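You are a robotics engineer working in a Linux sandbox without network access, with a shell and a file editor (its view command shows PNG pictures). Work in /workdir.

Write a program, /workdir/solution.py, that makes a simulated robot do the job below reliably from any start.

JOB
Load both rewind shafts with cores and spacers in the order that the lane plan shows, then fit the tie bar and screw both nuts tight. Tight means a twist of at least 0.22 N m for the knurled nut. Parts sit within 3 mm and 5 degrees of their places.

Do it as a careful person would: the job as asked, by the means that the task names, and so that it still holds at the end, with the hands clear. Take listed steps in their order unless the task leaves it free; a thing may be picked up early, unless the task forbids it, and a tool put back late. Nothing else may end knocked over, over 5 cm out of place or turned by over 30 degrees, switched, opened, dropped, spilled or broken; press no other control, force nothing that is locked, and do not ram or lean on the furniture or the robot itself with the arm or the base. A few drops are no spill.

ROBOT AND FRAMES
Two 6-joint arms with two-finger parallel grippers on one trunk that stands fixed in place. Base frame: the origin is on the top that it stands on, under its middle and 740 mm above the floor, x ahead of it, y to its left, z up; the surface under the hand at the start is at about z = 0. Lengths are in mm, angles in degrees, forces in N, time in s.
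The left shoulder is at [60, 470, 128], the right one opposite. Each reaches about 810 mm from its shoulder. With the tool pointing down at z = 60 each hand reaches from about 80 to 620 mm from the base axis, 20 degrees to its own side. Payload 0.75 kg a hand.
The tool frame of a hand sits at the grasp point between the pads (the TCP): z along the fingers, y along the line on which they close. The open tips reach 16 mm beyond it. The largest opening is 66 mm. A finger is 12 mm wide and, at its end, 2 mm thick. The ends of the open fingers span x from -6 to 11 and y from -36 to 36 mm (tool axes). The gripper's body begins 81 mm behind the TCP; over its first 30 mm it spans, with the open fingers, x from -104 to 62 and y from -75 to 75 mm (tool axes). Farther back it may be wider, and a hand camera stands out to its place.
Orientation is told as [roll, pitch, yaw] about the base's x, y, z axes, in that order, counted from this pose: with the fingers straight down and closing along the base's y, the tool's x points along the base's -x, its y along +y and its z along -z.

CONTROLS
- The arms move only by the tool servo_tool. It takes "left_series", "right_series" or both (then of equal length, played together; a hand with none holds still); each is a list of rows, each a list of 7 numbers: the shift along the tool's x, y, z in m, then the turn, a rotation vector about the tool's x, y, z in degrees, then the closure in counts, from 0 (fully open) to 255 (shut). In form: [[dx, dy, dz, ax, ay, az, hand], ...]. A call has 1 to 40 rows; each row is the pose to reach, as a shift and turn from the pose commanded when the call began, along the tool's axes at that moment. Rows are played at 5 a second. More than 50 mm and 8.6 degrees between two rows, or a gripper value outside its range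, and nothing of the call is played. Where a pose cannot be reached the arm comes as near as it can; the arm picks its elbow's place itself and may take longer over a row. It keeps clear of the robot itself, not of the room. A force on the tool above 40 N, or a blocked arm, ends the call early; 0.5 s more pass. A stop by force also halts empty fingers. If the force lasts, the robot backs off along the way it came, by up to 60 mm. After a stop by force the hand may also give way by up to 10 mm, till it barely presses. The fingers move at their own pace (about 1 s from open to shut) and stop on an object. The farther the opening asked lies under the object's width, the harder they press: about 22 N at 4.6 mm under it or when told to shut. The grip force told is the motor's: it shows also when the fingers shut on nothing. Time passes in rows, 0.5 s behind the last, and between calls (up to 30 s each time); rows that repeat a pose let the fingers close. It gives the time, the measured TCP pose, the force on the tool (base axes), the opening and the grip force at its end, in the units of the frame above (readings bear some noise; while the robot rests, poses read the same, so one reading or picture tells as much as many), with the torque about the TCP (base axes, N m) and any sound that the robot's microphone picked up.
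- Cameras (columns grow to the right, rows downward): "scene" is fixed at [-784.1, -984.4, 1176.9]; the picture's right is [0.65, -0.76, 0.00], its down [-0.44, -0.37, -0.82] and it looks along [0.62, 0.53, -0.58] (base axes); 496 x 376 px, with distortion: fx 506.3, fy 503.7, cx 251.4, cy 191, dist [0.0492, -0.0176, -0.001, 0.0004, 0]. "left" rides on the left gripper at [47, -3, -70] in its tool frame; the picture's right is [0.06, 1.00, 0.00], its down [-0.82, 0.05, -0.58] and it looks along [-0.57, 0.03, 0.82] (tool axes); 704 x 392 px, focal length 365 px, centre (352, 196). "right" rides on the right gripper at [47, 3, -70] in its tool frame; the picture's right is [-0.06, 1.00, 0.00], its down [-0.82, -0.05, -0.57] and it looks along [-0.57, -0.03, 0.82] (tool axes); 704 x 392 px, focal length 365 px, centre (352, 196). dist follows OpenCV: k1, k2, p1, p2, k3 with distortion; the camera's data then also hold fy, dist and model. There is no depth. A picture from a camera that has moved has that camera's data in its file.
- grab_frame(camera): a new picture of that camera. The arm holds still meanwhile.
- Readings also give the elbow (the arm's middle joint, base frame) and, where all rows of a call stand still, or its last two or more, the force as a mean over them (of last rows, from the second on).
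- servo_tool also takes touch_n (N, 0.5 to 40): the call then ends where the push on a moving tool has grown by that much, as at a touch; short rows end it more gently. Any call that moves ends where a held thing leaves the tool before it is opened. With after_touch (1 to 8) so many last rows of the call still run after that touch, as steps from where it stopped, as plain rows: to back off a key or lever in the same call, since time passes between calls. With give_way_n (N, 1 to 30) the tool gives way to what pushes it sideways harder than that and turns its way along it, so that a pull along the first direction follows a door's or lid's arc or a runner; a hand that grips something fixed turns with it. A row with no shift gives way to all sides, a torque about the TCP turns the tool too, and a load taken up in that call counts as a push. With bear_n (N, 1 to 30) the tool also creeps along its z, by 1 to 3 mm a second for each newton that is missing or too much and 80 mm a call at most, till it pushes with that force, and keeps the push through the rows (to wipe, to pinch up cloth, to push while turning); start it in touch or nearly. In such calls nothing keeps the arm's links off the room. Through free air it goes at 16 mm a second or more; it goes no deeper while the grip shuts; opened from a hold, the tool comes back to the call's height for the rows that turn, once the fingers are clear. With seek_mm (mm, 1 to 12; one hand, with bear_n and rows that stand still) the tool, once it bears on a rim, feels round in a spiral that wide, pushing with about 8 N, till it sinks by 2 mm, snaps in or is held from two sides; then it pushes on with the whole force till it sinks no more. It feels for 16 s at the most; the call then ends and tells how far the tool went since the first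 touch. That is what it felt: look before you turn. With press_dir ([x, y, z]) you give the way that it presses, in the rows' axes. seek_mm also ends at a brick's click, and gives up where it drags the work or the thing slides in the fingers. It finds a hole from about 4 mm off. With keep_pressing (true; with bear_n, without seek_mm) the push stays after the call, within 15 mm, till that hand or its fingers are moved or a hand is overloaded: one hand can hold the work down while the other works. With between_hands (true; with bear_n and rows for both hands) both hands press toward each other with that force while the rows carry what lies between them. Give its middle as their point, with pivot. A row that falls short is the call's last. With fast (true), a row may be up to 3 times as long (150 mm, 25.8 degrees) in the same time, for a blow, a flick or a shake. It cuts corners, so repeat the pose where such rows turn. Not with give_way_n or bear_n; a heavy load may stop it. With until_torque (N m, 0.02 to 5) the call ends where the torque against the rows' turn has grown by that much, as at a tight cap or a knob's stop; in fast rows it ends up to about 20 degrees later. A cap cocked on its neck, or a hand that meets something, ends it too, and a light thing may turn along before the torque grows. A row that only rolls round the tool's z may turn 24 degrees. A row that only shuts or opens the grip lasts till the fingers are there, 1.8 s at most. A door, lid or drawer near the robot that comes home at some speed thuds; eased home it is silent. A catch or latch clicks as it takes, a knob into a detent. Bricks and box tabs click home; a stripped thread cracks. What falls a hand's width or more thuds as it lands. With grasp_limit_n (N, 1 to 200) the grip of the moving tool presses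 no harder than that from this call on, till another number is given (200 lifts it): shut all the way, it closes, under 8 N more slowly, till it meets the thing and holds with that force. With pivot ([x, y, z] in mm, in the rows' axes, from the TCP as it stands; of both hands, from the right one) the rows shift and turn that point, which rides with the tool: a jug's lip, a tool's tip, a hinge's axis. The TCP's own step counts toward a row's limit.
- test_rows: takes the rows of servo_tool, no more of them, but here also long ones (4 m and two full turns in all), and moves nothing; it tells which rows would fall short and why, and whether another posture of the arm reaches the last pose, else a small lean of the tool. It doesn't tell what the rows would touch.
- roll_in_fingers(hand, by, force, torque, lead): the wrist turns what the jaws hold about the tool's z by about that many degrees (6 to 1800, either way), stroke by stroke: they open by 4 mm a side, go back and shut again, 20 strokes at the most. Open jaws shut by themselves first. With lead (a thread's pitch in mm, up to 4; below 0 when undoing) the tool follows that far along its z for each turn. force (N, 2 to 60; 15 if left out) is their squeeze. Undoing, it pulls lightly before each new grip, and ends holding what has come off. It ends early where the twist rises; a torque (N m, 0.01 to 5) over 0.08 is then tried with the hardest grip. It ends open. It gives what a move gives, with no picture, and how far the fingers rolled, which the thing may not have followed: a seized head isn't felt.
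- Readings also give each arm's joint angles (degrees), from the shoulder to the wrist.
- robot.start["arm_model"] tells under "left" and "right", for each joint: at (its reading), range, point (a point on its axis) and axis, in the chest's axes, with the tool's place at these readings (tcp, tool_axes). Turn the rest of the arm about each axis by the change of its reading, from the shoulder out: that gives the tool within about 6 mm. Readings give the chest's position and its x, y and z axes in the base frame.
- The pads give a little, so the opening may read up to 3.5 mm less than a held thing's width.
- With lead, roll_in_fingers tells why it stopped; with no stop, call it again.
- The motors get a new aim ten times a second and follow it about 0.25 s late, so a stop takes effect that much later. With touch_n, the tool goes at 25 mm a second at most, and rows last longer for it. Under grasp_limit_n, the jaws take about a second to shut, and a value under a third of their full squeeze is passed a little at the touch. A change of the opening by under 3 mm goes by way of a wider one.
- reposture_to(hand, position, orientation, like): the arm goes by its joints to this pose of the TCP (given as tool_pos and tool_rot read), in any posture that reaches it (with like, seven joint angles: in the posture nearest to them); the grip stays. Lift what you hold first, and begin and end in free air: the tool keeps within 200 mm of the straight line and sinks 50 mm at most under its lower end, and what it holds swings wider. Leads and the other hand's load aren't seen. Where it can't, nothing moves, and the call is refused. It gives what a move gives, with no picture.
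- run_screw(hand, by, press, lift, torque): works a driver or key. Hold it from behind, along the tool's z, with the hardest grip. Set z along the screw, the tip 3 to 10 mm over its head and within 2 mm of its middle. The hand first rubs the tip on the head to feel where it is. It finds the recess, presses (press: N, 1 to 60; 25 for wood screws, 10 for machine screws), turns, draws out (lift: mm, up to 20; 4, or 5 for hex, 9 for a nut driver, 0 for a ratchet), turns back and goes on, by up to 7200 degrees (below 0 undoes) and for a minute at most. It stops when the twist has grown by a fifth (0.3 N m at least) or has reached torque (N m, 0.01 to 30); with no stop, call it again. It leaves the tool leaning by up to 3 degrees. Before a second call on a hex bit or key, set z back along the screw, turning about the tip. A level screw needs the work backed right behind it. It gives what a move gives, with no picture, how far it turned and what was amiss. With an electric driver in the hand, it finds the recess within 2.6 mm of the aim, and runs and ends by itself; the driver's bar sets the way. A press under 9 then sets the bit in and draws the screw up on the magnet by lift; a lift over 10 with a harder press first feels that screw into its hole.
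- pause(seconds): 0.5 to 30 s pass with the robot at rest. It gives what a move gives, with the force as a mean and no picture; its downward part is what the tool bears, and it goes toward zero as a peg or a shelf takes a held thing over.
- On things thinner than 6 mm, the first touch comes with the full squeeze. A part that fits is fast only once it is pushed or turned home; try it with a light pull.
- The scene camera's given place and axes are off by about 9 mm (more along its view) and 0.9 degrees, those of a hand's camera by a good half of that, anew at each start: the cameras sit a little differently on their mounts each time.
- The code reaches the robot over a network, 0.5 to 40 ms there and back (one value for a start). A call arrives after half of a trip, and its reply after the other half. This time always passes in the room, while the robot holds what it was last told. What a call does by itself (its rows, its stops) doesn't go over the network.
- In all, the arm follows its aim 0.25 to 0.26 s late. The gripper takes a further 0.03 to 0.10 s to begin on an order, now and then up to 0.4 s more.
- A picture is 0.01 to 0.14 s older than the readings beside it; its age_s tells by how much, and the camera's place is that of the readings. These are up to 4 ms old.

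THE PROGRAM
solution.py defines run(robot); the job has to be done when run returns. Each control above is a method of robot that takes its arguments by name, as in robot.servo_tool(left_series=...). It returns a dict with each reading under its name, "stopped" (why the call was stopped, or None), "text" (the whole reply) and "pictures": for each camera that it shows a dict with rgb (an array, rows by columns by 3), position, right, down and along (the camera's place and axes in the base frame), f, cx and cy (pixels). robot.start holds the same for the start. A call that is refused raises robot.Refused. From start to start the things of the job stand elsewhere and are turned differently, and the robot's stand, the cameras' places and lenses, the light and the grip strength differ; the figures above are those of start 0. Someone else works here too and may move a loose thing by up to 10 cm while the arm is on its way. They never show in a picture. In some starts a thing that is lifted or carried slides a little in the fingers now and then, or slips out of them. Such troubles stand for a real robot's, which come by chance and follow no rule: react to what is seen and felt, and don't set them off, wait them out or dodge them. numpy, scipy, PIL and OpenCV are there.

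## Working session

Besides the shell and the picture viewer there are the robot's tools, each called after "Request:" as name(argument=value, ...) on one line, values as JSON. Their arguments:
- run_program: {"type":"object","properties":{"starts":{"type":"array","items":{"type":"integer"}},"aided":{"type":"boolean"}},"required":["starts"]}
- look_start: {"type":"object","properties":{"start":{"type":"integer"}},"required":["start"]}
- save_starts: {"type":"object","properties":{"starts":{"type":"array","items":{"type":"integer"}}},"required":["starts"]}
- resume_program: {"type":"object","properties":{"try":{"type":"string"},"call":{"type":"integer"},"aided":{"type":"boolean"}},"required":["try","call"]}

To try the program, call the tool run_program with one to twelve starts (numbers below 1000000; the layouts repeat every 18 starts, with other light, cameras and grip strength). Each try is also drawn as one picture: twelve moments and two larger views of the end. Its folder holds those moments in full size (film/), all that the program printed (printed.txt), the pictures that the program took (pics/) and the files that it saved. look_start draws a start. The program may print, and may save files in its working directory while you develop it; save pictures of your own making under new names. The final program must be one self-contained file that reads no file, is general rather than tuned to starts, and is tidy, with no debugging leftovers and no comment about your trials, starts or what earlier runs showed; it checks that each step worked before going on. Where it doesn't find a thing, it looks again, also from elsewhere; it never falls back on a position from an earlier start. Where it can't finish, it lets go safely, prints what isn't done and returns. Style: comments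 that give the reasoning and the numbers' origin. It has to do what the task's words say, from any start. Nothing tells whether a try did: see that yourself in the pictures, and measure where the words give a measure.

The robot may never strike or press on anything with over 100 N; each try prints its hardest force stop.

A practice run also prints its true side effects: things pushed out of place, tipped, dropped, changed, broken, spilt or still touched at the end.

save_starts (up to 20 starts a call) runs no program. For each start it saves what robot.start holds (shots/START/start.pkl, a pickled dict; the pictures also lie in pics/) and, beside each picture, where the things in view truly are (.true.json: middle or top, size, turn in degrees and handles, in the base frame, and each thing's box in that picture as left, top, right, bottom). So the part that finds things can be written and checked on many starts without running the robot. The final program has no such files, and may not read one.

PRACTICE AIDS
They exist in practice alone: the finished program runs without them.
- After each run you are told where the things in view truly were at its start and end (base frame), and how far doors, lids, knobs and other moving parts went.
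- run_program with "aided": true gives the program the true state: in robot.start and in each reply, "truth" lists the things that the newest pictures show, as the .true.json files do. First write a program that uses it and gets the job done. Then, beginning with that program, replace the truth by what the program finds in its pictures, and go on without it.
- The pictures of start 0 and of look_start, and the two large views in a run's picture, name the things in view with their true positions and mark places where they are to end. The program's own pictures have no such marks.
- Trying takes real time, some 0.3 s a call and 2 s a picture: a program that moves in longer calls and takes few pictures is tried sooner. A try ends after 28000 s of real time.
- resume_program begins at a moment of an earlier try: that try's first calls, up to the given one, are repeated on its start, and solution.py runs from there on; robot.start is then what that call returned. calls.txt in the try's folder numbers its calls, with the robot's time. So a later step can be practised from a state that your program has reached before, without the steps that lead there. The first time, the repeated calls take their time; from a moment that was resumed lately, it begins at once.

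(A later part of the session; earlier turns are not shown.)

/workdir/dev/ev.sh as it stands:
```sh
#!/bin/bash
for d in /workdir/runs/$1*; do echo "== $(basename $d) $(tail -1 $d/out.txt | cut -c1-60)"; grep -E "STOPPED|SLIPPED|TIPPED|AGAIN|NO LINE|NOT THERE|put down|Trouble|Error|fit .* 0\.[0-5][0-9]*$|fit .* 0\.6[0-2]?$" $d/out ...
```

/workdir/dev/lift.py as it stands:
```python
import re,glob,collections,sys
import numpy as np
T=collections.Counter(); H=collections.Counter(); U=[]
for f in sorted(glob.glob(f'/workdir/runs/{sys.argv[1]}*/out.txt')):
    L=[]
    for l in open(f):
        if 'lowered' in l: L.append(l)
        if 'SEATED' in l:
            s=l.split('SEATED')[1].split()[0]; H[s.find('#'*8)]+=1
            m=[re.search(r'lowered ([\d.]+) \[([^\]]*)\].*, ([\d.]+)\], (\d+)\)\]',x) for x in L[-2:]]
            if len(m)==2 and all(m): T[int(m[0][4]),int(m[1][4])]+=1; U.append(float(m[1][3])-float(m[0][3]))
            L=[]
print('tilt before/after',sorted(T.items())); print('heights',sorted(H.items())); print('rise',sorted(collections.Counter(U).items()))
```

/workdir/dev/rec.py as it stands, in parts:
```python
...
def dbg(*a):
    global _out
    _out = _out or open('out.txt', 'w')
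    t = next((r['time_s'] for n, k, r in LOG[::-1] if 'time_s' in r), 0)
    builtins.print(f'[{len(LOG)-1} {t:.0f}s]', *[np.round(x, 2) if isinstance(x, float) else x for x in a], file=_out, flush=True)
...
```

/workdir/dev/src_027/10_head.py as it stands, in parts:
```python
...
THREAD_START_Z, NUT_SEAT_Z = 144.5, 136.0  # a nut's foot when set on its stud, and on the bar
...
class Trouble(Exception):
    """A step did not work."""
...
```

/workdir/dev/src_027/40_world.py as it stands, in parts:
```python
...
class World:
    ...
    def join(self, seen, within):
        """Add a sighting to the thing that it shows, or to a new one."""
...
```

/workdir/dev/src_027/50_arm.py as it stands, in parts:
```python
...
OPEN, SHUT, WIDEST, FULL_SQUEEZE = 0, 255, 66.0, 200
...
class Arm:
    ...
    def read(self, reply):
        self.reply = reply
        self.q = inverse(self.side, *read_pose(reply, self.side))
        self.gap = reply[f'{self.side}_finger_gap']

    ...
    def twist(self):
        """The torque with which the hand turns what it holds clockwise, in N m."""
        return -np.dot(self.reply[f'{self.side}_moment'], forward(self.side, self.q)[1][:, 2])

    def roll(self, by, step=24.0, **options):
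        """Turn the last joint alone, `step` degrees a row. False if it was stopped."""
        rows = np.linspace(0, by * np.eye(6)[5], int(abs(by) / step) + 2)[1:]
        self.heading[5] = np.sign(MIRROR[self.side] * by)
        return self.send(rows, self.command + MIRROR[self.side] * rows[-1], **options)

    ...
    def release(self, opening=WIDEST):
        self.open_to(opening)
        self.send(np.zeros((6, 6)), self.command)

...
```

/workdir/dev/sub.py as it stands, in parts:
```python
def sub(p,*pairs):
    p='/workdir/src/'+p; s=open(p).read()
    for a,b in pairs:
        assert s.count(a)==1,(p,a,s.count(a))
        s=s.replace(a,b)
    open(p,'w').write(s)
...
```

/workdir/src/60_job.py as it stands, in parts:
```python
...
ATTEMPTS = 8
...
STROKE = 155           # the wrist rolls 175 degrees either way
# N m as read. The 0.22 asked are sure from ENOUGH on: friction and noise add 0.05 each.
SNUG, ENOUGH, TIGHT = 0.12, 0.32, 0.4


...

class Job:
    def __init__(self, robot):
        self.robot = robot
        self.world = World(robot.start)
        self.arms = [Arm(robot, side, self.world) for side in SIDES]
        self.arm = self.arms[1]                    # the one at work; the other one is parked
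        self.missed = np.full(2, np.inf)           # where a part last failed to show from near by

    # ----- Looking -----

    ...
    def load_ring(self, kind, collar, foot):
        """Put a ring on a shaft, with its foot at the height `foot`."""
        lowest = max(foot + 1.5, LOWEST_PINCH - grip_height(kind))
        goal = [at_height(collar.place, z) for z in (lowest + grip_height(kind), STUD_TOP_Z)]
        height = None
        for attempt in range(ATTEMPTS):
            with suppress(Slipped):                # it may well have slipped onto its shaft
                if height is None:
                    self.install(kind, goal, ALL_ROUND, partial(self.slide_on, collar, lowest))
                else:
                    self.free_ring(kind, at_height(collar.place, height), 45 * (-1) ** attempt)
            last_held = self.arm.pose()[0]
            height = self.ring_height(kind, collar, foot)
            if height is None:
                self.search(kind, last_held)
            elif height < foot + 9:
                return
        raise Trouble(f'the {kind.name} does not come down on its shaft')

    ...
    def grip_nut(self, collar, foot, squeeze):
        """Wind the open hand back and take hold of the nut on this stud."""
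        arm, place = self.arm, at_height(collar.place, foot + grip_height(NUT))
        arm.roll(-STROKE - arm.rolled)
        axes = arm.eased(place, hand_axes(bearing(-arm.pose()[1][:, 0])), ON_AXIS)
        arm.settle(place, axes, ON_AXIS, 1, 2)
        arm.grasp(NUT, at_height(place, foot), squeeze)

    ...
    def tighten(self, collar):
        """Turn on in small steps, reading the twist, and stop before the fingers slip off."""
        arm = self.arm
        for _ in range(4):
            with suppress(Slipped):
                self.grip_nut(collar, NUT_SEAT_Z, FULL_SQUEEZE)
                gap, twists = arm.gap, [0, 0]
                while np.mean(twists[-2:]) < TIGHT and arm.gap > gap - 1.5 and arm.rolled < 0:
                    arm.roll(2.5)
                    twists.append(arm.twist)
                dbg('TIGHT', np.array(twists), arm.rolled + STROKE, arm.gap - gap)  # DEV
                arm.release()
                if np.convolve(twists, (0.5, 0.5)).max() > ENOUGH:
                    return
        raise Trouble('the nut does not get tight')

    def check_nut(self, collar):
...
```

Request:
resume_program(try="038_start56", call=537, aided=true)

```text
start 56: the program ran to its end; ended at 1213 s after 181 calls; force stops 0; side effects: none; picture: runs/041_start56/film.png
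truly, at the start (base frame, mm): narrow core middle [90.0, -85.0, 8.0], turned -42.0 degrees; narrow spacer middle [249.0, -170.0, 8.0], turned -165.0 degrees; medium spacer middle [285.0, -388.0, 11.0], turned 67.0 degrees; medium core middle [59.0, 139.0, 11.0], turned 17.0 degrees; narrow core middle [246.0, -33.0, 8.0], turned -164.0 degrees; narrow spacer middle [360.0, -239.0, 8.0], turned -64.0 degrees; wide spacer middle [466.0, -214.0, 15.0], turned 58.0 degrees; wide core middle [231.0, 58.0, 15.0], turned -149.0 degrees; medium core middle [420.0, -391.0, 11.0], turned -73.0 degrees; medium spacer middle [457.0, 324.0, 11.0], turned 112.0 degrees; tie bar middle [492.0, 96.0, 6.0], turned 104.0 degrees; knurled nut middle [301.0, 191.0, 9.0], turned -117.0 degrees; knurled nut middle [531.0, -78.0, 9.0], turned 65.0 degrees; leaflet middle [663.0, 230.0, 133.0], turned -90.0 degrees
truly, at the end (base frame, mm): narrow core middle [364.0, 38.0, 64.0], turned -21.0 degrees; narrow spacer middle [364.0, -78.0, 27.0], turned -179.0 degrees; medium spacer middle [364.0, -78.0, 112.0], turned 96.0 degrees; medium core middle [364.0, 38.0, 112.0], turned 43.0 degrees; narrow core middle [364.0, 38.0, 27.0], turned -133.0 degrees; narrow spacer middle [364.0, -78.0, 64.0], turned -50.0 degrees; wide spacer middle [364.0, 38.0, 86.0], turned 84.0 degrees; wide core middle [364.0, -78.0, 86.0], turned -176.0 degrees; medium core middle [364.0, -78.0, 46.0], turned -68.0 degrees; medium spacer middle [364.0, 38.0, 46.0], turned 82.0 degrees; tie bar middle [363.0, -19.0, 129.0], turned 90.0 degrees; knurled nut middle [364.0, 38.0, 143.0], turned 150.0 degrees; knurled nut middle [364.0, -78.0, 144.0], turned -6.0 degrees
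A 16.4 34.6 177:0.32:0.0 174:0.31:0.0 172:0.38:0.0 170:0.40:0.0 167:0.40:0.0 165:0.37:0.0 162:0.40:0.0 160:0.43:0.0 157:0.47:0.0 155:0.50:0.0 153:0.51:0.0 151:0.55:0.0 150:0.61:0.0 150:0.60:0.3 150:0.50:0.3 150:0.35:0.0 150:0.26:-0.4 150:0.26:-0.8 150:0.34:-0.8 150:0.37:-0.8 150:0.46:-0.8 150:0.36:-1.5 150:0.17:-2.6
A 20.9 34.6 150:0.44:0.3 150:0.39:0.3 150:0.21:0.7 150:0.31:0.7 150:0.30:0.3 150:0.20:0.3 150:0.20:0.0 150:0.13:-0.4 150:0.39:-0.4 150:0.47:-0.4 150:0.47:-0.4 150:0.45:0.0 150:0.37:0.3 150:0.37:0.3 150:0.31:0.7 150:0.32:0.7 150:0.25:0.3 150:0.25:0.3 150:0.22:0.0 150:0.27:-0.4 150:0.29:-0.4 150:0.42:-0.4 150:0.50:-0.4 150:0.47:0.0 150:0.47:0.0 150:0.43:0.3 150:0.44:0.3 150:0.28:0.0 150:0.37:0.0 150:0.40:-0.4 150:0.44:-0.8 150:0.51:-0.8 150:0.58:-0.8 150:0.59:-0.8 150:0.41:-1.5 150:0.55:-2.2
B 20.5 33.8 9:0.33:0.0 8:0.36:0.0 6:0.38:0.0 4:0.40:0.0 2:0.44:0.0 0:0.39:0.0 -2:0.44:0.0 -4:0.44:0.4 -6:0.54:0.4 -6:0.61:0.4 -6:0.63:0.8 -6:0.57:1.1 -6:0.54:1.1 -6:0.38:1.1 -6:0.53:0.8 -6:0.40:0.4 -6:0.39:0.0 -6:0.44:0.0 -6:0.21:0.4 -6:0.21:0.0 -6:0.35:0.4 -6:0.37:0.0 -6:0.36:0.4 -6:0.25:0.0 -6:0.53:0.0 -6:0.25:-0.7 -6:0.29:-1.0 -6:0.33:-1.0 -6:0.32:-1.4 -6:0.23:-1.8 -6:0.68:-1.8 -6:0.27:-2.8
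B 21.4 34.9 -6:0.35:0.0 -6:0.32:0.4 -6:0.30:0.0 -6:0.25:0.0 -6:0.21:-0.3 -6:0.17:-0.7 -6:0.38:-0.7 -6:0.40:-1.1 -6:0.53:-0.7 -6:0.61:-0.7 -6:0.58:-0.3 -6:0.53:0.0 -6:0.51:0.0 -6:0.37:0.0 -6:0.54:-0.3 -6:0.36:-0.7 -6:0.42:-1.1 -6:0.18:-0.7 -6:0.21:-1.1 -6:0.25:-1.1 -6:0.33:-0.7 -6:0.47:-0.7 -6:0.43:-0.7 -6:0.41:-0.3 -6:0.26:-0.7 -6:0.26:-1.1 -6:0.26:-1.4 -6:0.29:-1.8 -6:0.34:-1.8 -6:0.39:-1.8 -6:0.32:-2.5
A 21.9 34.9 150:0.39:0.0 150:0.40:0.0 150:0.31:0.4 150:0.24:0.0 150:0.23:0.0 150:0.23:0.0 150:0.18:-0.3 150:0.15:-0.7 150:0.39:-0.7 150:0.49:-0.7 150:0.61:-0.7 150:0.51:-0.3 150:0.52:-0.3 150:0.43:0.0 150:0.44:0.0 150:0.22:-0.3 150:0.26:-0.7 150:0.33:-1.1 150:0.38:-1.1 150:0.43:-1.1 150:0.49:-1.1 150:0.40:-1.8 150:0.15:-2.9
```

```bash
cd /workdir && python3 - <<'E'
exec(open('dev/sub.py').read())
sub('60_job.py',
("""# N m as read. The 0.22 asked are sure from ENOUGH on: friction and noise add 0.05 each.
SNUG, ENOUGH, TIGHT = 0.12, 0.32, 0.4
""","""# N m as read. The 0.22 asked are sure from ENOUGH on: friction and noise add 0.05 each. Drawing
# the stack together takes up to 0.6, so more than that means that the nut is hard home.
SNUG, ENOUGH, HOME = 0.12, 0.32, 0.72
"""),
('''        """Turn on in small steps, reading the twist, and stop before the fingers slip off."""
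        arm = self.arm
        for _ in range(4):
            with suppress(Slipped):
                self.grip_nut(collar, NUT_SEAT_Z, FULL_SQUEEZE)
                gap, twists = arm.gap, [0, 0]
                while np.mean(twists[-2:]) < TIGHT and arm.gap > gap - 1.5 and arm.rolled < 0:
                    arm.roll(2.5)
                    twists.append(arm.twist)
                dbg('TIGHT', np.array(twists), arm.rolled + STROKE, arm.gap - gap)  # DEV
                arm.release()
                if np.convolve(twists, (0.5, 0.5)).max() > ENOUGH:
                    return
        raise Trouble('the nut does not get tight')
''','''        """Turn on in small steps, reading the twist. Grip anew before the fingers slide off."""
        arm, twists = self.arm, [0]
        for _ in range(ATTEMPTS):
            with suppress(Slipped):
                self.grip_nut(collar, NUT_SEAT_Z, FULL_SQUEEZE)
                gap = arm.gap
                trace = []  # DEV
                while not is_tight(twists) and arm.gap > gap - 1.3 and arm.rolled < 0:
                    arm.roll(3)
                    twists.append(arm.twist)
                    trace.append('%s:%.2f' % ([int(t['yaw']) for t in arm.reply.get('truth', []) if 'nut' in t['name'] and norm(t['centre'][:2] - collar.place) < 10], arm.twist))  # DEV
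                dbg('TIGHT', arm.reply[arm.side + '_grip_force'], arm.rolled + STROKE, arm.gap - gap, ' '.join(trace).replace('[', '').replace(']', ''))  # DEV
                arm.release()
            if is_tight(twists):
                return
        raise Trouble('the nut does not get tight')
'''),
('''class Job:
''','''def is_tight(twists):
    """Whether a nut is home. A weak grip slips there: twenty more steps bring no more twist."""
    steady = np.convolve(twists, (0.5, 0.5))
    return steady.max() > (ENOUGH if len(twists) - steady.argmax() > 20 else HOME)


class Job:
'''),
("elif height < foot + 9:\n","elif height < foot + 11:               # the collar's green light tints the lowest 6 mm\n"))
E
python3 dev/lint.py; dev/build.sh dev
```

```text
unknown attrs {'SPREAD'}
unknown names set()
unused ['_', '__init__', 'run']
long []
1551 solution.py
```

Request:
run_program(starts=[56,57,49,64,65,66,67,68,69,70,71,72], aided=true)

```text
start 56: the program ran to its end; ended at 1085 s after 623 calls; force stops 0; side effects: none; picture: runs/042_start56/film.png
truly, at the start (base frame, mm): narrow core middle [90.0, -85.0, 8.0], turned -42.0 degrees; narrow spacer middle [249.0, -170.0, 8.0], turned -165.0 degrees; medium spacer middle [285.0, -388.0, 11.0], turned 67.0 degrees; medium core middle [59.0, 139.0, 11.0], turned 17.0 degrees; narrow core middle [246.0, -33.0, 8.0], turned -164.0 degrees; narrow spacer middle [360.0, -239.0, 8.0], turned -64.0 degrees; wide spacer middle [466.0, -214.0, 15.0], turned 58.0 degrees; wide core middle [231.0, 58.0, 15.0], turned -149.0 degrees; medium core middle [420.0, -391.0, 11.0], turned -73.0 degrees; medium spacer middle [457.0, 324.0, 11.0], turned 112.0 degrees; tie bar middle [492.0, 96.0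, 6.0], turned 104.0 degrees; knurled nut middle [301.0, 191.0, 9.0], turned -117.0 degrees; knurled nut middle [531.0, -78.0, 9.0], turned 65.0 degrees; leaflet middle [663.0, 230.0, 133.0], turned -90.0 degrees
truly, at the end (base frame, mm): narrow core middle [364.0, 38.0, 64.0], turned -22.0 degrees; narrow spacer middle [364.0, -78.0, 27.0], turned -180.0 degrees; medium spacer middle [364.0, -78.0, 112.0], turned 96.0 degrees; medium core middle [364.0, 38.0, 112.0], turned 43.0 degrees; narrow core middle [364.0, 38.0, 27.0], turned -134.0 degrees; narrow spacer middle [364.0, -78.0, 64.0], turned -50.0 degrees; wide spacer middle [364.0, 38.0, 86.0], turned 83.0 degrees; wide core middle [364.0, -78.0, 86.0], turned -169.0 degrees; medium core middle [364.0, -78.0, 46.0], turned -67.0 degrees; medium spacer middle [364.0, 38.0, 46.0], turned 98.0 degrees; tie bar middle [363.0, -20.0, 129.0], turned 90.0 degrees; knurled nut middle [364.0, 38.0, 143.0], turned 88.0 degrees; knurled nut middle [364.0, -78.0, 144.0], turned -25.0 degrees

start 57: the program ran to its end; ended at 1185 s after 686 calls; force stops 0; side effects: none; picture: runs/042_start57/film.png
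truly, at the start (base frame, mm): narrow core middle [207.0, 48.0, 8.0], turned 141.0 degrees; narrow spacer middle [357.0, -357.0, 8.0], turned -98.0 degrees; medium spacer middle [156.0, -71.0, 11.0], turned 137.0 degrees; medium core middle [85.0, 324.0, 11.0], turned -151.0 degrees; narrow core middle [391.0, 160.0, 8.0], turned 30.0 degrees; wide spacer middle [409.0, -205.0, 15.0], turned 37.0 degrees; wide core middle [372.0, 274.0, 15.0], turned 59.0 degrees; medium core middle [450.0, -10.0, 11.0], turned -87.0 degrees; medium spacer middle [459.0, 313.0, 11.0], turned 128.0 degrees; tie bar middle [263.0, -250.0, 6.0], turned 161.0 degrees; knurled nut middle [299.0, 286.0, 9.0], turned -128.0 degrees; knurled nut middle [464.0, 58.0, 9.0], turned -105.0 degrees; leaflet middle [632.0, 210.0, 133.0], turned -90.0 degrees
truly, at the end (base frame, mm): narrow core middle [364.0, 38.0, 27.0], turned 156.0 degrees; narrow spacer middle [364.0, -78.0, 27.0], turned -60.0 degrees; medium spacer middle [364.0, -78.0, 112.0], turned 113.0 degrees; medium core middle [364.0, -78.0, 46.0], turned -157.0 degrees; narrow core middle [364.0, 38.0, 64.0], turned 49.0 degrees; narrow spacer middle [364.0, -78.0, 64.0], turned 95.0 degrees; wide spacer middle [364.0, 38.0, 86.0], turned 58.0 degrees; wide core middle [364.0, -78.0, 86.0], turned 35.0 degrees; medium core middle [364.0, 38.0, 112.0], turned -32.0 degrees; medium spacer middle [364.0, 38.0, 46.0], turned 117.0 degrees; tie bar middle [363.0, -21.0, 129.0], turned -90.0 degrees; knurled nut middle [364.0, 38.0, 143.0], turned 126.0 degrees; knurled nut middle [364.0, -78.0, 144.0], turned 98.0 degrees

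start 49: the program ran to its end; ended at 1132 s after 618 calls; force stops 0; side effects: none; picture: runs/042_start49/film.png
truly, at the start (base frame, mm): narrow core middle [446.0, -36.0, 8.0], turned -126.0 degrees; narrow spacer middle [214.0, -166.0, 8.0], turned 124.0 degrees; medium spacer middle [361.0, -370.0, 11.0], turned -123.0 degrees; medium core middle [215.0, 291.0, 11.0], turned -13.0 degrees; narrow core middle [293.0, 278.0, 8.0], turned 105.0 degrees; narrow spacer middle [59.0, -203.0, 8.0], turned -175.0 degrees; wide spacer middle [369.0, -237.0, 15.0], turned 96.0 degrees; wide core middle [434.0, 103.0, 15.0], turned 159.0 degrees; medium core middle [445.0, -190.0, 11.0], turned -31.0 degrees; medium spacer middle [422.0, 262.0, 11.0], turned 161.0 degrees; tie bar middle [137.0, 55.0, 6.0], turned -119.0 degrees; knurled nut middle [99.0, 338.0, 9.0], turned 107.0 degrees; knurled nut middle [355.0, -149.0, 9.0], turned 37.0 degrees; lane plan middle [602.0, -186.0, 133.0], turned -90.0 degrees; leaflet middle [609.0, 255.0, 133.0], turned -93.0 degrees
truly, at the end (base frame, mm): narrow core middle [314.0, 88.0, 64.0], turned -110.0 degrees; narrow spacer middle [314.0, -28.0, 27.0], turned 125.0 degrees; medium spacer middle [314.0, -28.0, 112.0], turned -77.0 degrees; medium core middle [314.0, 88.0, 112.0], turned -25.0 degrees; narrow core middle [314.0, 88.0, 27.0], turned 84.0 degrees; narrow spacer middle [314.0, -28.0, 64.0], turned 160.0 degrees; wide spacer middle [314.0, 88.0, 86.0], turned 125.0 degrees; wide core middle [314.0, -28.0, 86.0], turned 134.0 degrees; medium core middle [314.0, -28.0, 46.0], turned -11.0 degrees; medium spacer middle [314.0, 88.0, 46.0], turned 144.0 degrees; tie bar middle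 [313.0, 29.0, 129.0], turned -90.0 degrees; knurled nut middle [314.0, -28.0, 144.0], turned -66.0 degrees; knurled nut middle [314.0, 88.0, 143.0], turned 79.0 degrees

start 64: the program ran to its end; ended at 1047 s after 597 calls; force stops 0; side effects: none; picture: runs/042_start64/film.png
truly, at the start (base frame, mm): narrow core middle [168.0, 303.0, 8.0], turned -165.0 degrees; narrow spacer middle [75.0, -98.0, 8.0], turned -53.0 degrees; medium spacer middle [450.0, 17.0, 11.0], turned -42.0 degrees; medium core middle [425.0, 355.0, 11.0], turned 31.0 degrees; narrow core middle [248.0, 197.0, 8.0], turned 3.0 degrees; narrow spacer middle [204.0, -162.0, 8.0], turned 110.0 degrees; wide spacer middle [202.0, -28.0, 15.0], turned 68.0 degrees; wide core middle [256.0, 279.0, 15.0], turned 99.0 degrees; medium core middle [452.0, -126.0, 11.0], turned 167.0 degrees; medium spacer middle [418.0, 153.0, 11.0], turned -130.0 degrees; tie bar middle [102.0, 92.0, 6.0], turned -100.0 degrees; knurled nut middle [196.0, 77.0, 9.0], turned 165.0 degrees; knurled nut middle [345.0, -175.0, 9.0], turned -70.0 degrees; lane plan middle [605.0, -210.0, 133.0], turned -90.0 degrees; leaflet middle [615.0, 202.0, 133.0], turned -92.0 degrees
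truly, at the end (base frame, mm): narrow core middle [314.0, 88.0, 27.0], turned -164.0 degrees; narrow spacer middle [314.0, -28.0, 64.0], turned 21.0 degrees; medium spacer middle [314.0, -28.0, 112.0], turned -61.0 degrees; medium core middle [314.0, 88.0, 112.0], turned 19.0 degrees; narrow core middle [314.0, 88.0, 64.0], turned 38.0 degrees; narrow spacer middle [314.0, -28.0, 27.0], turned 100.0 degrees; wide spacer middle [314.0, 88.0, 86.0], turned 53.0 degrees; wide core middle [314.0, -28.0, 86.0], turned 80.0 degrees; medium core middle [314.0, -28.0, 46.0], turned 175.0 degrees; medium spacer middle [314.0, 88.0, 46.0], turned -150.0 degrees; tie bar middle [313.0, 30.0, 129.0], turned -90.0 degrees; knurled nut middle [314.0, 88.0, 143.0], turned 141.0 degrees; knurled nut middle [314.0, -28.0, 143.0], turned -176.0 degrees

start 65: the program ran to its end; ended at 1095 s after 592 calls; force stops 0; side effects: none; picture: runs/042_start65/film.png
truly, at the start (base frame, mm): narrow core middle [233.0, 125.0, 8.0], turned -104.0 degrees; narrow spacer middle [502.0, -164.0, 8.0], turned -52.0 degrees; medium spacer middle [362.0, -187.0, 11.0], turned 8.0 degrees; medium core middle [512.0, 147.0, 11.0], turned -56.0 degrees; narrow core middle [515.0, 288.0, 8.0], turned 44.0 degrees; narrow spacer middle [435.0, -281.0, 8.0], turned 98.0 degrees; wide spacer middle [252.0, -281.0, 15.0], turned 84.0 degrees; wide core middle [394.0, 152.0, 15.0], turned 147.0 degrees; medium core middle [332.0, -258.0, 11.0], turned 179.0 degrees; medium spacer middle [414.0, 285.0, 11.0], turned 68.0 degrees; tie bar middle [189.0, -93.0, 6.0], turned -115.0 degrees; knurled nut middle [455.0, 8.0, 9.0], turned -44.0 degrees; knurled nut middle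 [380.0, -385.0, 9.0], turned 33.0 degrees; lane plan middle [666.0, -268.0, 133.0], turned -89.0 degrees; leaflet middle [663.0, 230.0, 133.0], turned -90.0 degrees
truly, at the end (base frame, mm): narrow core middle [364.0, 38.0, 27.0], turned -96.0 degrees; narrow spacer middle [364.0, -78.0, 27.0], turned -54.0 degrees; medium spacer middle [364.0, -78.0, 112.0], turned 1.0 degrees; medium core middle [364.0, 38.0, 112.0], turned -148.0 degrees; narrow spacer middle [364.0, -78.0, 64.0], turned 98.0 degrees; wide spacer middle [364.0, 38.0, 86.0], turned 95.0 degrees; wide core middle [364.0, -78.0, 86.0], turned 90.0 degrees; medium core middle [364.0, -78.0, 46.0], turned -172.0 degrees; medium spacer middle [364.0, 38.0, 46.0], turned 60.0 degrees; tie bar middle [363.0, -21.0, 129.0], turned -90.0 degrees; knurled nut middle [364.0, -78.0, 143.0], turned 142.0 degrees; knurled nut middle [364.0, 38.0, 143.0], turned 8.0 degrees

start 66: the program ran to its end; ended at 988 s after 558 calls; force stops 0; side effects: none; picture: runs/042_start66/film.png
truly, at the start (base frame, mm): narrow core middle [184.0, -11.0, 8.0], turned 62.0 degrees; narrow spacer middle [213.0, -479.0, 8.0], turned -95.0 degrees; medium spacer middle [124.0, -310.0, 11.0], turned -75.0 degrees; medium core middle [454.0, 272.0, 11.0], turned 171.0 degrees; narrow core middle [378.0, 117.0, 8.0], turned -69.0 degrees; narrow spacer middle [442.0, -301.0, 8.0], turned -161.0 degrees; wide spacer middle [477.0, -149.0, 15.0], turned -109.0 degrees; wide core middle [318.0, 290.0, 15.0], turned 58.0 degrees; medium core middle [268.0, -255.0, 11.0], turned 177.0 degrees; medium spacer middle [495.0, 26.0, 11.0], turned 76.0 degrees; tie bar middle [129.0, -171.0, 6.0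], turned -122.0 degrees; knurled nut middle [285.0, 21.0, 9.0], turned 17.0 degrees; knurled nut middle [475.0, -384.0, 9.0], turned 136.0 degrees; lane plan middle [652.0, -432.0, 133.0], turned -90.0 degrees; leaflet middle [667.0, 76.0, 133.0], turned -90.0 degrees
truly, at the end (base frame, mm): narrow core middle [364.0, -62.0, 27.0], turned 38.0 degrees; narrow spacer middle [364.0, -178.0, 64.0], turned -33.0 degrees; medium spacer middle [364.0, -62.0, 46.0], turned -88.0 degrees; medium core middle [364.0, -62.0, 112.0], turned 140.0 degrees; narrow core middle [364.0, -62.0, 64.0], turned -70.0 degrees; narrow spacer middle [364.0, -178.0, 27.0], turned -162.0 degrees; wide spacer middle [364.0, -62.0, 86.0], turned -104.0 degrees; wide core middle [364.0, -178.0, 86.0], turned -6.0 degrees; medium core middle [364.0, -178.0, 46.0], turned -150.0 degrees; medium spacer middle [363.0, -178.0, 112.0], turned 70.0 degrees; tie bar middle [363.0, -120.0, 129.0], turned -90.0 degrees; knurled nut middle [364.0, -62.0, 143.0], turned -120.0 degrees; knurled nut middle [364.0, -178.0, 143.0], turned 22.0 degrees; lane plan middle [652.0, -432.0, 133.0], turned -90.0 degrees

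start 67: the program ran to its end; ended at 1083 s after 603 calls; force stops 0; side effects: none; picture: runs/042_start67/film.png
truly, at the start (base frame, mm): narrow core middle [446.0, -36.0, 8.0], turned -126.0 degrees; narrow spacer middle [214.0, -166.0, 8.0], turned 124.0 degrees; medium spacer middle [361.0, -370.0, 11.0], turned -123.0 degrees; medium core middle [215.0, 291.0, 11.0], turned -13.0 degrees; narrow core middle [293.0, 278.0, 8.0], turned 106.0 degrees; narrow spacer middle [59.0, -203.0, 8.0], turned -175.0 degrees; wide spacer middle [369.0, -237.0, 15.0], turned 96.0 degrees; wide core middle [434.0, 103.0, 15.0], turned 159.0 degrees; medium core middle [445.0, -190.0, 11.0], turned -31.0 degrees; medium spacer middle [422.0, 262.0, 11.0], turned 161.0 degrees; tie bar middle [137.0, 55.0, 6.0], turned -119.0 degrees; knurled nut middle [99.0, 338.0, 9.0], turned 107.0 degrees; knurled nut middle [355.0, -149.0, 9.0], turned 37.0 degrees; leaflet middle [609.0, 255.0, 133.0], turned -93.0 degrees; lane plan middle [602.0, -186.0, 133.0], turned -90.0 degrees
truly, at the end (base frame, mm): narrow core middle [314.0, 88.0, 64.0], turned -110.0 degrees; narrow spacer middle [314.0, -28.0, 27.0], turned 126.0 degrees; medium spacer middle [314.0, -28.0, 112.0], turned -77.0 degrees; medium core middle [314.0, 88.0, 112.0], turned -21.0 degrees; narrow core middle [314.0, 88.0, 27.0], turned 105.0 degrees; narrow spacer middle [314.0, -28.0, 64.0], turned 160.0 degrees; wide spacer middle [314.0, 88.0, 86.0], turned 125.0 degrees; wide core middle [314.0, -28.0, 86.0], turned 134.0 degrees; medium core middle [314.0, -28.0, 46.0], turned -8.0 degrees; medium spacer middle [314.0, 88.0, 46.0], turned 145.0 degrees; tie bar middle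 [313.0, 31.0, 129.0], turned -90.0 degrees; knurled nut middle [314.0, -28.0, 143.0], turned -79.0 degrees; knurled nut middle [314.0, 88.0, 143.0], turned 94.0 degrees

start 68: the program ran to its end; ended at 1100 s after 610 calls; force stops 0; side effects: none; picture: runs/042_start68/film.png
truly, at the start (base frame, mm): narrow core middle [139.0, 140.0, 8.0], turned 90.0 degrees; narrow spacer middle [435.0, -315.0, 8.0], turned -49.0 degrees; medium spacer middle [118.0, -136.0, 11.0], turned 88.0 degrees; medium core middle [278.0, 218.0, 11.0], turned -12.0 degrees; narrow core middle [356.0, 226.0, 8.0], turned 82.0 degrees; narrow spacer middle [327.0, -342.0, 8.0], turned 160.0 degrees; wide spacer middle [485.0, 34.0, 15.0], turned 119.0 degrees; wide core middle [164.0, 288.0, 15.0], turned 84.0 degrees; medium core middle [101.0, 37.0, 11.0], turned -65.0 degrees; medium spacer middle [464.0, -92.0, 11.0], turned 163.0 degrees; tie bar middle [246.0, 10.0, 6.0], turned 83.0 degrees; knurled nut middle [377.0, 312.0, 9.0], turned -134.0 degrees; knurled nut middle [362.0, -165.0, 9.0], turned 13.0 degrees; leaflet middle [651.0, 235.0, 133.0], turned -94.0 degrees; lane plan middle [637.0, -262.0, 133.0], turned -95.0 degrees
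truly, at the end (base frame, mm): narrow spacer middle [364.0, -28.0, 64.0], turned -23.0 degrees; medium spacer middle [364.0, 88.0, 46.0], turned 120.0 degrees; medium core middle [364.0, -28.0, 46.0], turned -55.0 degrees; narrow core middle [364.0, 88.0, 64.0], turned 71.0 degrees; narrow spacer middle [364.0, -28.0, 27.0], turned -175.0 degrees; wide spacer middle [364.0, 88.0, 86.0], turned 125.0 degrees; wide core middle [364.0, -28.0, 86.0], turned 85.0 degrees; medium core middle [364.0, 88.0, 112.0], turned -45.0 degrees; medium spacer middle [364.0, -28.0, 112.0], turned -138.0 degrees; tie bar middle [363.0, 31.0, 129.0], turned 90.0 degrees; knurled nut middle [364.0, 88.0, 144.0], turned 126.0 degrees; knurled nut middle [364.0, -28.0, 144.0], turned -78.0 degrees

start 69: the program ran to its end; ended at 1037 s after 570 calls; force stops 0; side effects: none; picture: runs/042_start69/film.png
truly, at the start (base frame, mm): narrow core middle [154.0, 125.0, 8.0], turned 28.0 degrees; narrow spacer middle [153.0, -223.0, 8.0], turned 131.0 degrees; medium spacer middle [447.0, -435.0, 11.0], turned 179.0 degrees; medium core middle [274.0, 106.0, 11.0], turned -21.0 degrees; narrow core middle [309.0, 284.0, 8.0], turned -30.0 degrees; narrow spacer middle [276.0, -484.0, 8.0], turned -47.0 degrees; wide spacer middle [423.0, -314.0, 15.0], turned -34.0 degrees; wide core middle [424.0, -151.0, 15.0], turned 156.0 degrees; medium core middle [229.0, -347.0, 11.0], turned 100.0 degrees; medium spacer middle [137.0, 249.0, 11.0], turned -164.0 degrees; tie bar middle [159.0, -68.0, 6.0], turned -57.0 degrees; knurled nut middle [239.0, 226.0, 9.0], turned -165.0 degrees; knurled nut middle [309.0, -322.0, 9.0], turned -67.0 degrees; lane plan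 middle [613.0, -297.0, 133.0], turned -90.0 degrees; leaflet middle [576.0, 250.0, 133.0], turned -84.0 degrees
truly, at the end (base frame, mm): narrow core middle [314.0, -12.0, 27.0], turned 46.0 degrees; narrow spacer middle [314.0, -128.0, 27.0], turned 113.0 degrees; medium spacer middle [314.0, -12.0, 46.0], turned -159.0 degrees; medium core middle [314.0, -12.0, 112.0], turned -39.0 degrees; narrow core middle [314.0, -12.0, 64.0], turned -33.0 degrees; narrow spacer middle [314.0, -128.0, 64.0], turned 11.0 degrees; wide spacer middle [314.0, -12.0, 86.0], turned -11.0 degrees; wide core middle [314.0, -128.0, 86.0], turned 172.0 degrees; medium core middle [314.0, -128.0, 46.0], turned 115.0 degrees; medium spacer middle [314.0, -128.0, 112.0], turned 161.0 degrees; tie bar middle [313.0, -70.0, 129.0], turned -90.0 degrees; knurled nut middle [314.0, -128.0, 143.0], turned 41.0 degrees; knurled nut middle [314.0, -12.0, 143.0], turned -132.0 degrees

start 70: the program ran to its end; ended at 1166 s after 654 calls; force stops 0; side effects: none; picture: runs/042_start70/film.png
truly, at the start (base frame, mm): narrow core middle [343.0, 239.0, 8.0], turned -55.0 degrees; narrow spacer middle [321.0, -242.0, 8.0], turned -87.0 degrees; medium spacer middle [387.0, -333.0, 11.0], turned 174.0 degrees; medium core middle [261.0, 153.0, 11.0], turned 2.0 degrees; narrow core middle [513.0, 147.0, 8.0], turned 30.0 degrees; narrow spacer middle [380.0, -414.0, 8.0], turned 41.0 degrees; wide spacer middle [155.0, -343.0, 15.0], turned 69.0 degrees; wide core middle [208.0, 14.0, 15.0], turned 126.0 degrees; medium core middle [488.0, -80.0, 11.0], turned 86.0 degrees; medium spacer middle [418.0, 105.0, 11.0], turned 75.0 degrees; tie bar middle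 [160.0, -128.0, 6.0], turned -103.0 degrees; knurled nut middle [522.0, 48.0, 9.0], turned -95.0 degrees; knurled nut middle [303.0, -387.0, 9.0], turned 167.0 degrees; lane plan middle [618.0, -347.0, 133.0], turned -91.0 degrees; leaflet middle [669.0, 187.0, 133.0], turned -91.0 degrees
truly, at the end (base frame, mm): narrow core middle [364.0, -12.0, 64.0], turned -76.0 degrees; narrow spacer middle [364.0, -128.0, 64.0], turned -145.0 degrees; medium spacer middle [364.0, -12.0, 46.0], turned -153.0 degrees; medium core middle [364.0, -12.0, 112.0], turned -23.0 degrees; narrow core middle [364.0, -12.0, 27.0], turned 15.0 degrees; narrow spacer middle [364.0, -128.0, 27.0], turned 47.0 degrees; wide spacer middle [364.0, -12.0, 86.0], turned -50.0 degrees; wide core middle [364.0, -128.0, 86.0], turned 101.0 degrees; medium core middle [364.0, -128.0, 46.0], turned 102.0 degrees; medium spacer middle [364.0, -128.0, 112.0], turned 48.0 degrees; tie bar middle [363.0, -70.0, 129.0], turned -90.0 degrees; knurled nut middle [364.0, -128.0, 143.0], turned 105.0 degrees; knurled nut middle [364.0, -12.0, 143.0], turned 116.0 degrees; lane plan middle [618.0, -347.0, 133.0], turned -91.0 degrees

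start 71: the program ran to its end; ended at 946 s after 490 calls; force stops 0; side effects: none; picture: runs/042_start71/film.png
truly, at the start (base frame, mm): narrow core middle [122.0, 119.0, 8.0], turned 107.0 degrees; narrow spacer middle [359.0, -330.0, 8.0], turned -55.0 degrees; medium spacer middle [94.0, -76.0, 11.0], turned -57.0 degrees; medium core middle [291.0, 372.0, 11.0], turned 74.0 degrees; narrow core middle [424.0, -11.0, 8.0], turned 62.0 degrees; narrow spacer middle [190.0, -182.0, 8.0], turned 167.0 degrees; wide spacer middle [328.0, -150.0, 15.0], turned -156.0 degrees; wide core middle [218.0, 254.0, 15.0], turned -5.0 degrees; medium core middle [436.0, -114.0, 11.0], turned -78.0 degrees; medium spacer middle [344.0, 201.0, 11.0], turned -146.0 degrees; tie bar middle [204.0, 81.0, 6.0], turned 86.0 degrees; knurled nut middle [144.0, 229.0, 9.0], turned -27.0 degrees; knurled nut middle [406.0, -234.0, 9.0], turned 50.0 degrees; leaflet middle [578.0, 280.0, 133.0], turned -82.0 degrees; lane plan middle [611.0, -214.0, 133.0], turned -91.0 degrees
truly, at the end (base frame, mm): narrow core middle [314.0, 88.0, 27.0], turned 130.0 degrees; narrow spacer middle [314.0, -28.0, 64.0], turned -24.0 degrees; medium spacer middle [314.0, -28.0, 112.0], turned -2.0 degrees; medium core middle [314.0, 88.0, 112.0], turned 39.0 degrees; narrow core middle [314.0, 88.0, 64.0], turned 57.0 degrees; narrow spacer middle [314.0, -28.0, 27.0], turned 162.0 degrees; wide spacer middle [314.0, 88.0, 86.0], turned -145.0 degrees; wide core middle [314.0, -28.0, 86.0], turned -12.0 degrees; medium core middle [314.0, -28.0, 46.0], turned -73.0 degrees; medium spacer middle [314.0, 88.0, 46.0], turned -134.0 degrees; tie bar middle [313.0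, 31.0, 129.0], turned 90.0 degrees; knurled nut middle [314.0, 88.0, 143.0], turned -101.0 degrees; knurled nut middle [314.0, -28.0, 143.0], turned -33.0 degrees; leaflet middle [578.0, 280.0, 133.0], turned -82.0 degrees

start 72: the program ran to its end; ended at 1091 s after 611 calls; force stops 0; side effects: none; picture: runs/042_start72/film.png
truly, at the start (base frame, mm): narrow core middle [250.0, 264.0, 8.0], turned -79.0 degrees; narrow spacer middle [281.0, -30.0, 8.0], turned 132.0 degrees; medium spacer middle [279.0, -164.0, 11.0], turned -82.0 degrees; medium core middle [407.0, 259.0, 11.0], turned 80.0 degrees; narrow core middle [125.0, 123.0, 8.0], turned 129.0 degrees; narrow spacer middle [503.0, -9.0, 8.0], turned 95.0 degrees; wide spacer middle [315.0, -354.0, 15.0], turned 66.0 degrees; wide core middle [383.0, 159.0, 15.0], turned 114.0 degrees; medium core middle [235.0, -266.0, 11.0], turned 131.0 degrees; medium spacer middle [494.0, 123.0, 11.0], turned -104.0 degrees; tie bar middle [162.0, -95.0, 6.0], turned -126.0 degrees; knurled nut middle [276.0, 102.0, 9.0], turned 149.0 degrees; knurled nut middle [415.0, -228.0, 9.0], turned -171.0 degrees
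truly, at the end (base frame, mm): narrow core middle [364.0, 38.0, 27.0], turned -91.0 degrees; narrow spacer middle [364.0, -78.0, 27.0], turned 5.0 degrees; medium spacer middle [364.0, -78.0, 112.0], turned -42.0 degrees; medium core middle [364.0, 38.0, 112.0], turned 52.0 degrees; narrow core middle [364.0, 38.0, 64.0], turned 154.0 degrees; narrow spacer middle [364.0, -78.0, 64.0], turned 97.0 degrees; wide spacer middle [364.0, 38.0, 86.0], turned 103.0 degrees; wide core middle [364.0, -78.0, 86.0], turned 65.0 degrees; medium core middle [364.0, -78.0, 46.0], turned 125.0 degrees; medium spacer middle [364.0, 38.0, 46.0], turned -120.0 degrees; tie bar middle [363.0, -21.0, 129.0], turned -90.0 degrees; knurled nut middle [364.0, 38.0, 143.0], turned 7.0 degrees; knurled nut middle [364.0, -78.0, 144.0], turned 95.0 degrees
```

```bash
cd /workdir; n=$(ls runs | tail -1 | cut -c1-3); dev/ev.sh $n | grep -v "fit nut\|TIPPED\|put down\|NO LINE"; python3 dev/lift.py $n; cat > dev/tight.py <<'E'
import sys,glob
for f in sorted(glob.glob(f'/workdir/runs/{sys.argv[1]}*/out.txt')):
    for l in open(f):
        if 'STEP' in l: step=l.split('STEP')[1].strip()[-5:] + ('2' if 'last' in l else '')
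        if 'TIGHT' in l:
            p=l.split('TIGHT')[1].split(); t=[x.split(':') for x in p[3:]]
            y=[a for a,_ in t]; k=y.index(y[-1]) if y else 0
            print(f.split('start')[1][:3].strip('/'),step,*p[:3],'|',*[b for _,b in t[max(k-3,0):k]],'>',*[b for _,b in t[k:k+5]],'n at end',len(t)-k,'max',max([b for _,b in t[k:]],default=0))
E
python3 dev/tight.py $n
```

```text
== 042_start49 [618 1132s] real 1434.45 cpu 108.11
[247 490s] NOT THERE [('spacer 30 mm', array([ 370.49, -230.42])), ('nut', array([ 356.1 , -142.39]))]
== 042_start56 [623 1085s] real 1359.06 cpu 94.79
== 042_start57 [686 1185s] real 1506.36 cpu 109.64
[157 322s] NOT THERE [('core 22 mm', array([229.85,   0.52])), ('core 15 mm', array([452.23, 138.29]))]
== 042_start64 [597 1047s] real 1278.95 cpu 95.23
[357 710s] SLIPPED nut 28.3 [332.23  91.53 148.41]
== 042_start65 [592 1095s] real 1345.47 cpu 113.87
[270 532s] NOT THERE [('spacer 15 mm', array([ 435.43, -282.71])), ('core 30 mm', array([204.74,  75.21]))]
== 042_start66 [558 988s] real 1249.95 cpu 93.96
== 042_start67 [603 1083s] real 1388.26 cpu 108.29
[58 105s] NOT THERE [('tie bar', array([108.31,   7.68])), ('core 15 mm', array([327.43, 200.3 ]))]
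== 042_start68 [610 1100s] real 1451.98 cpu 104.31
[288 554s] NOT THERE [('core 22 mm', array([129.54, -74.41])), ('core 22 mm', array([99.49, 40.01]))]
== 042_start69 [570 1036s] real 1295.38 cpu 112.03
[142 275s] NOT THERE [('spacer 30 mm', array([ 430.38, -316.08])), ('spacer 22 mm', array([ 453.9 , -437.52]))]
== 042_start70 [654 1166s] real 1439.81 cpu 110.9
== 042_start71 [490 946s] real 1124.39 cpu 99.54
[205 421s] NOT THERE [('nut', array([ 405.35, -230.23])), ('core 30 mm', array([270.06, 268.9 ]))]
[476 917s] STOPPED ["right hand out of reach, approached as far as the arm can: row 1 (row 1: the arm can't take that pose from this posture; short by
== 042_start72 [611 1091s] real 1336.9 cpu 103.56
tilt before/after [((0, 0), 36), ((0, 1), 5), ((1, 0), 4), ((1, 1), 41), ((2, 0), 1), ((2, 1), 9), ((2, 2), 13), ((2, 3), 1), ((3, 2), 3), ((3, 3), 6), ((6, 5), 1)]
heights [(0, 18), (1, 41), (2, 38), (3, 11), (4, 6), (5, 5), (6, 1)]
rise [(-1.0, 2), (0.0, 12), (1.0, 34), (2.0, 36), (3.0, 21), (4.0, 6), (5.0, 8), (7.0, 1)]
49 nut A 24.7 113.56 -1.1 | 0.33 0.60 0.76 > 0.80 n at end 1 max 0.80
49 nut B 24.6 122.49 -1.4 | 0.66 0.68 0.71 > 0.40 n at end 1 max 0.40
49 nut B 24.9 29.75 -1.1 | > 0.53 0.49 0.52 0.35 0.36 n at end 11 max 0.92
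49 nut A2 24.7 82.63 -1.5 | 0.42 0.50 0.55 > 0.64 0.51 0.46 0.40 0.34 n at end 17 max 0.64
49 nut A2 25.2 9.72 0.8 | > 0.39 0.53 0.57 0.58 n at end 4 max 0.58
56 nut A 21.1 104.66 -0.7 | 0.35 0.63 0.75 > 0.75 n at end 1 max 0.75
56 nut B 20.6 103.37 -1.4 | 0.46 0.42 0.43 > 0.35 0.42 0.31 0.35 0.46 n at end 7 max 0.49
56 nut B 20.9 68.81 -1.8 | 0.62 0.65 0.68 > 0.72 0.56 0.50 0.46 0.20 n at end 10 max 0.72
56 nut B 21.1 32.0 -0.8 | > 0.19 0.39 0.44 0.55 0.52 n at end 11 max 0.55
56 nut A2 21.4 56.73 -2.1 | 0.27 0.30 0.44 > 0.41 0.15 n at end 2 max 0.41
56 nut A2 21.0 56.26 -1.5 | 0.52 0.58 > 0.55 0.39 0.38 0.40 0.14 n at end 17 max 0.55
56 nut A2 21.4 12.92 0.3 | > 0.36 0.39 0.33 0.28 n at end 4 max 0.39
57 nut A 22.3 126.88 -1.9 | 0.36 0.42 0.56 > 0.56 0.39 n at end 2 max 0.56
57 nut A 22.2 50.61 -2.4 | 0.63 0.55 0.62 > 0.23 n at end 1 max 0.23
57 nut A 21.8 36.14 -1.3 | > 0.28 0.26 0.19 0.27 0.41 n at end 12 max 0.50
57 nut A 22.1 16.5 -0.9 | 0.36 > 0.20 0.20 0.17 0.34 0.43 n at end 5 max 0.43
57 nut B 18.9 144.04 -1.4 | 0.24 0.53 0.63 > 0.54 0.55 n at end 2 max 0.55
57 nut B 21.5 4.87 0.0 | > 0.34 0.44 n at end 2 max 0.44
57 nut A2 21.8 50.67 -1.7 | 0.28 0.40 0.52 > 0.52 0.49 0.56 0.52 0.38 n at end 10 max 0.56
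57 nut A2 21.8 62.79 -1.5 | > 0.30 0.33 0.28 0.21 0.11 n at end 21 max 0.57
57 nut A2 22.0 22.99 -0.7 | > 0.57 0.23 0.40 0.35 0.14 n at end 8 max 0.57
64 nut A 33.0 114.0 -1.7 | 0.34 0.44 0.54 > 0.60 0.68 0.75 n at end 3 max 0.75
64 nut A 32.8 54.9 -1.7 | 0.65 0.61 0.56 > 0.33 0.34 0.38 0.45 0.47 n at end 6 max 0.58
64 nut A 33.3 0.69 0.0 | > 0.68 n at end 1 max 0.68
64 nut B 33.2 113.84 -0.7 | 0.51 0.61 0.71 > 0.75 n at end 1 max 0.75
64 nut A2 32.6 35.83 -1.9 | 0.67 0.61 0.59 > 0.34 0.40 0.41 0.48 0.58 n at end 7 max 0.64
64 nut A2 32.9 36.11 -2.1 | > 0.41 0.54 0.66 0.63 0.55 n at end 12 max 0.66
64 nut A2 32.7 6.24 0.5 | 0.50 > 0.71 0.77 n at end 2 max 0.77
65 nut A 28.0 103.57 -1.1 | 0.53 0.28 0.72 > 0.84 n at end 1 max 0.84
65 nut B 27.6 132.05 -0.9 | 0.60 0.71 0.64 > 0.70 0.64 0.49 0.57 0.56 n at end 7 max 0.83
65 nut A2 28.2 27.14 -0.2 | 0.46 0.54 0.54 > 0.61 0.70 0.78 n at end 3 max 0.78
66 nut A 32.5 117.96 -1.3 | 0.45 0.39 0.68 > 0.43 0.57 n at end 2 max 0.57
66 nut A 32.8 24.85 0.4 | 0.62 0.39 0.75 > 0.80 n at end 1 max 0.80
66 nut B 32.7 126.08 -1.3 | 0.64 0.67 0.58 > 0.64 0.61 0.58 0.46 0.77 n at end 7 max 0.77
66 nut B 28.2 42.62 -1.6 | 0.03 0.20 0.38 > 0.55 0.62 0.62 0.64 0.59 n at end 11 max 0.64
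66 nut B 33.0 12.58 -0.6 | 0.13 0.23 0.33 > 0.48 n at end 1 max 0.48
66 nut A2 33.0 17.88 -0.3 | 0.24 0.45 0.54 > 0.52 0.76 0.77 n at end 3 max 0.77
67 nut A 28.7 117.46 -1.3 | 0.51 0.50 0.54 > 0.53 0.53 n at end 2 max 0.53
67 nut A 29.2 45.75 -1.1 | 0.57 0.59 0.75 > 0.87 n at end 1 max 0.87
67 nut B 28.9 123.86 -1.4 | 0.53 0.54 0.52 > 0.39 0.56 0.64 0.67 0.51 n at end 5 max 0.67
67 nut B 28.9 72.65 -1.1 | 0.48 0.51 0.80 > 0.90 n at end 1 max 0.90
67 nut A2 29.2 20.86 -0.8 | 0.30 0.44 0.53 > 0.64 0.81 n at end 2 max 0.81
68 nut A 27.1 69.57 -0.4 | 0.62 0.64 0.72 > 0.73 n at end 1 max 0.73
68 nut B 27.2 124.83 -0.8 | 0.58 0.61 0.36 > 0.49 0.58 0.47 0.36 0.45 n at end 10 max 0.86
68 nut A2 26.9 70.34 -1.5 | 0.64 0.70 0.33 > 0.34 n at end 1 max 0.34
68 nut A2 27.1 53.07 -0.8 | 0.68 0.59 0.39 > 0.34 0.34 0.39 0.49 0.49 n at end 5 max 0.49
69 nut A 33.2 104.62 -1.0 | 0.60 0.59 0.69 > 0.76 n at end 1 max 0.76
69 nut B 33.2 124.99 -0.9 | 0.57 0.61 0.63 > 0.95 n at end 1 max 0.95
69 nut A2 32.8 50.49 0.0 | 0.32 0.48 0.56 > 0.62 0.66 0.61 0.59 0.40 n at end 15 max 0.92
70 nut A 28.2 99.75 -1.4 | 0.52 0.29 0.68 > 0.37 0.45 0.51 0.46 n at end 4 max 0.51
70 nut A 32.6 35.27 -0.7 | 0.56 0.66 0.75 > 0.89 n at end 1 max 0.89
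70 nut B 33.2 132.54 -0.4 | 0.51 0.65 0.74 > 0.78 n at end 1 max 0.78
70 nut A2 32.7 37.99 -1.4 | > 0.48 0.42 0.33 0.11 0.19 n at end 13 max 0.66
70 nut A2 32.8 50.12 -1.4 | > 0.45 0.29 0.27 0.22 0.16 n at end 17 max 0.72
70 nut A2 32.8 32.34 -0.6 | > 0.50 0.45 0.45 0.33 0.50 n at end 12 max 0.92
71 nut A 32.6 98.76 0.5 | 0.67 0.69 0.75 > 0.75 n at end 1 max 0.75
71 nut B 32.9 113.89 -0.5 | 0.68 0.69 0.70 > 0.77 n at end 1 max 0.77
71 nut A2 32.8 12.9 0.5 | 0.40 0.55 > 0.56 0.74 0.76 n at end 3 max 0.76
72 nut A 33.4 101.39 -0.8 | 0.47 0.51 0.67 > 0.81 n at end 1 max 0.81
72 nut B 33.4 140.13 -0.9 | 0.62 0.62 0.66 > 0.67 0.56 0.49 0.50 0.36 n at end 15 max 0.98
72 nut A2 33.1 50.73 -1.4 | 0.46 0.44 0.52 > 0.60 0.69 0.68 0.58 0.43 n at end 11 max 0.82
72 nut A2 33.2 50.0 -1.4 | > 0.44 0.38 0.25 0.23 0.13 n at end 17 max 0.65
72 nut A2 33.4 9.87 0.0 | > 0.42 0.32 0.29 n at end 3 max 0.42
```

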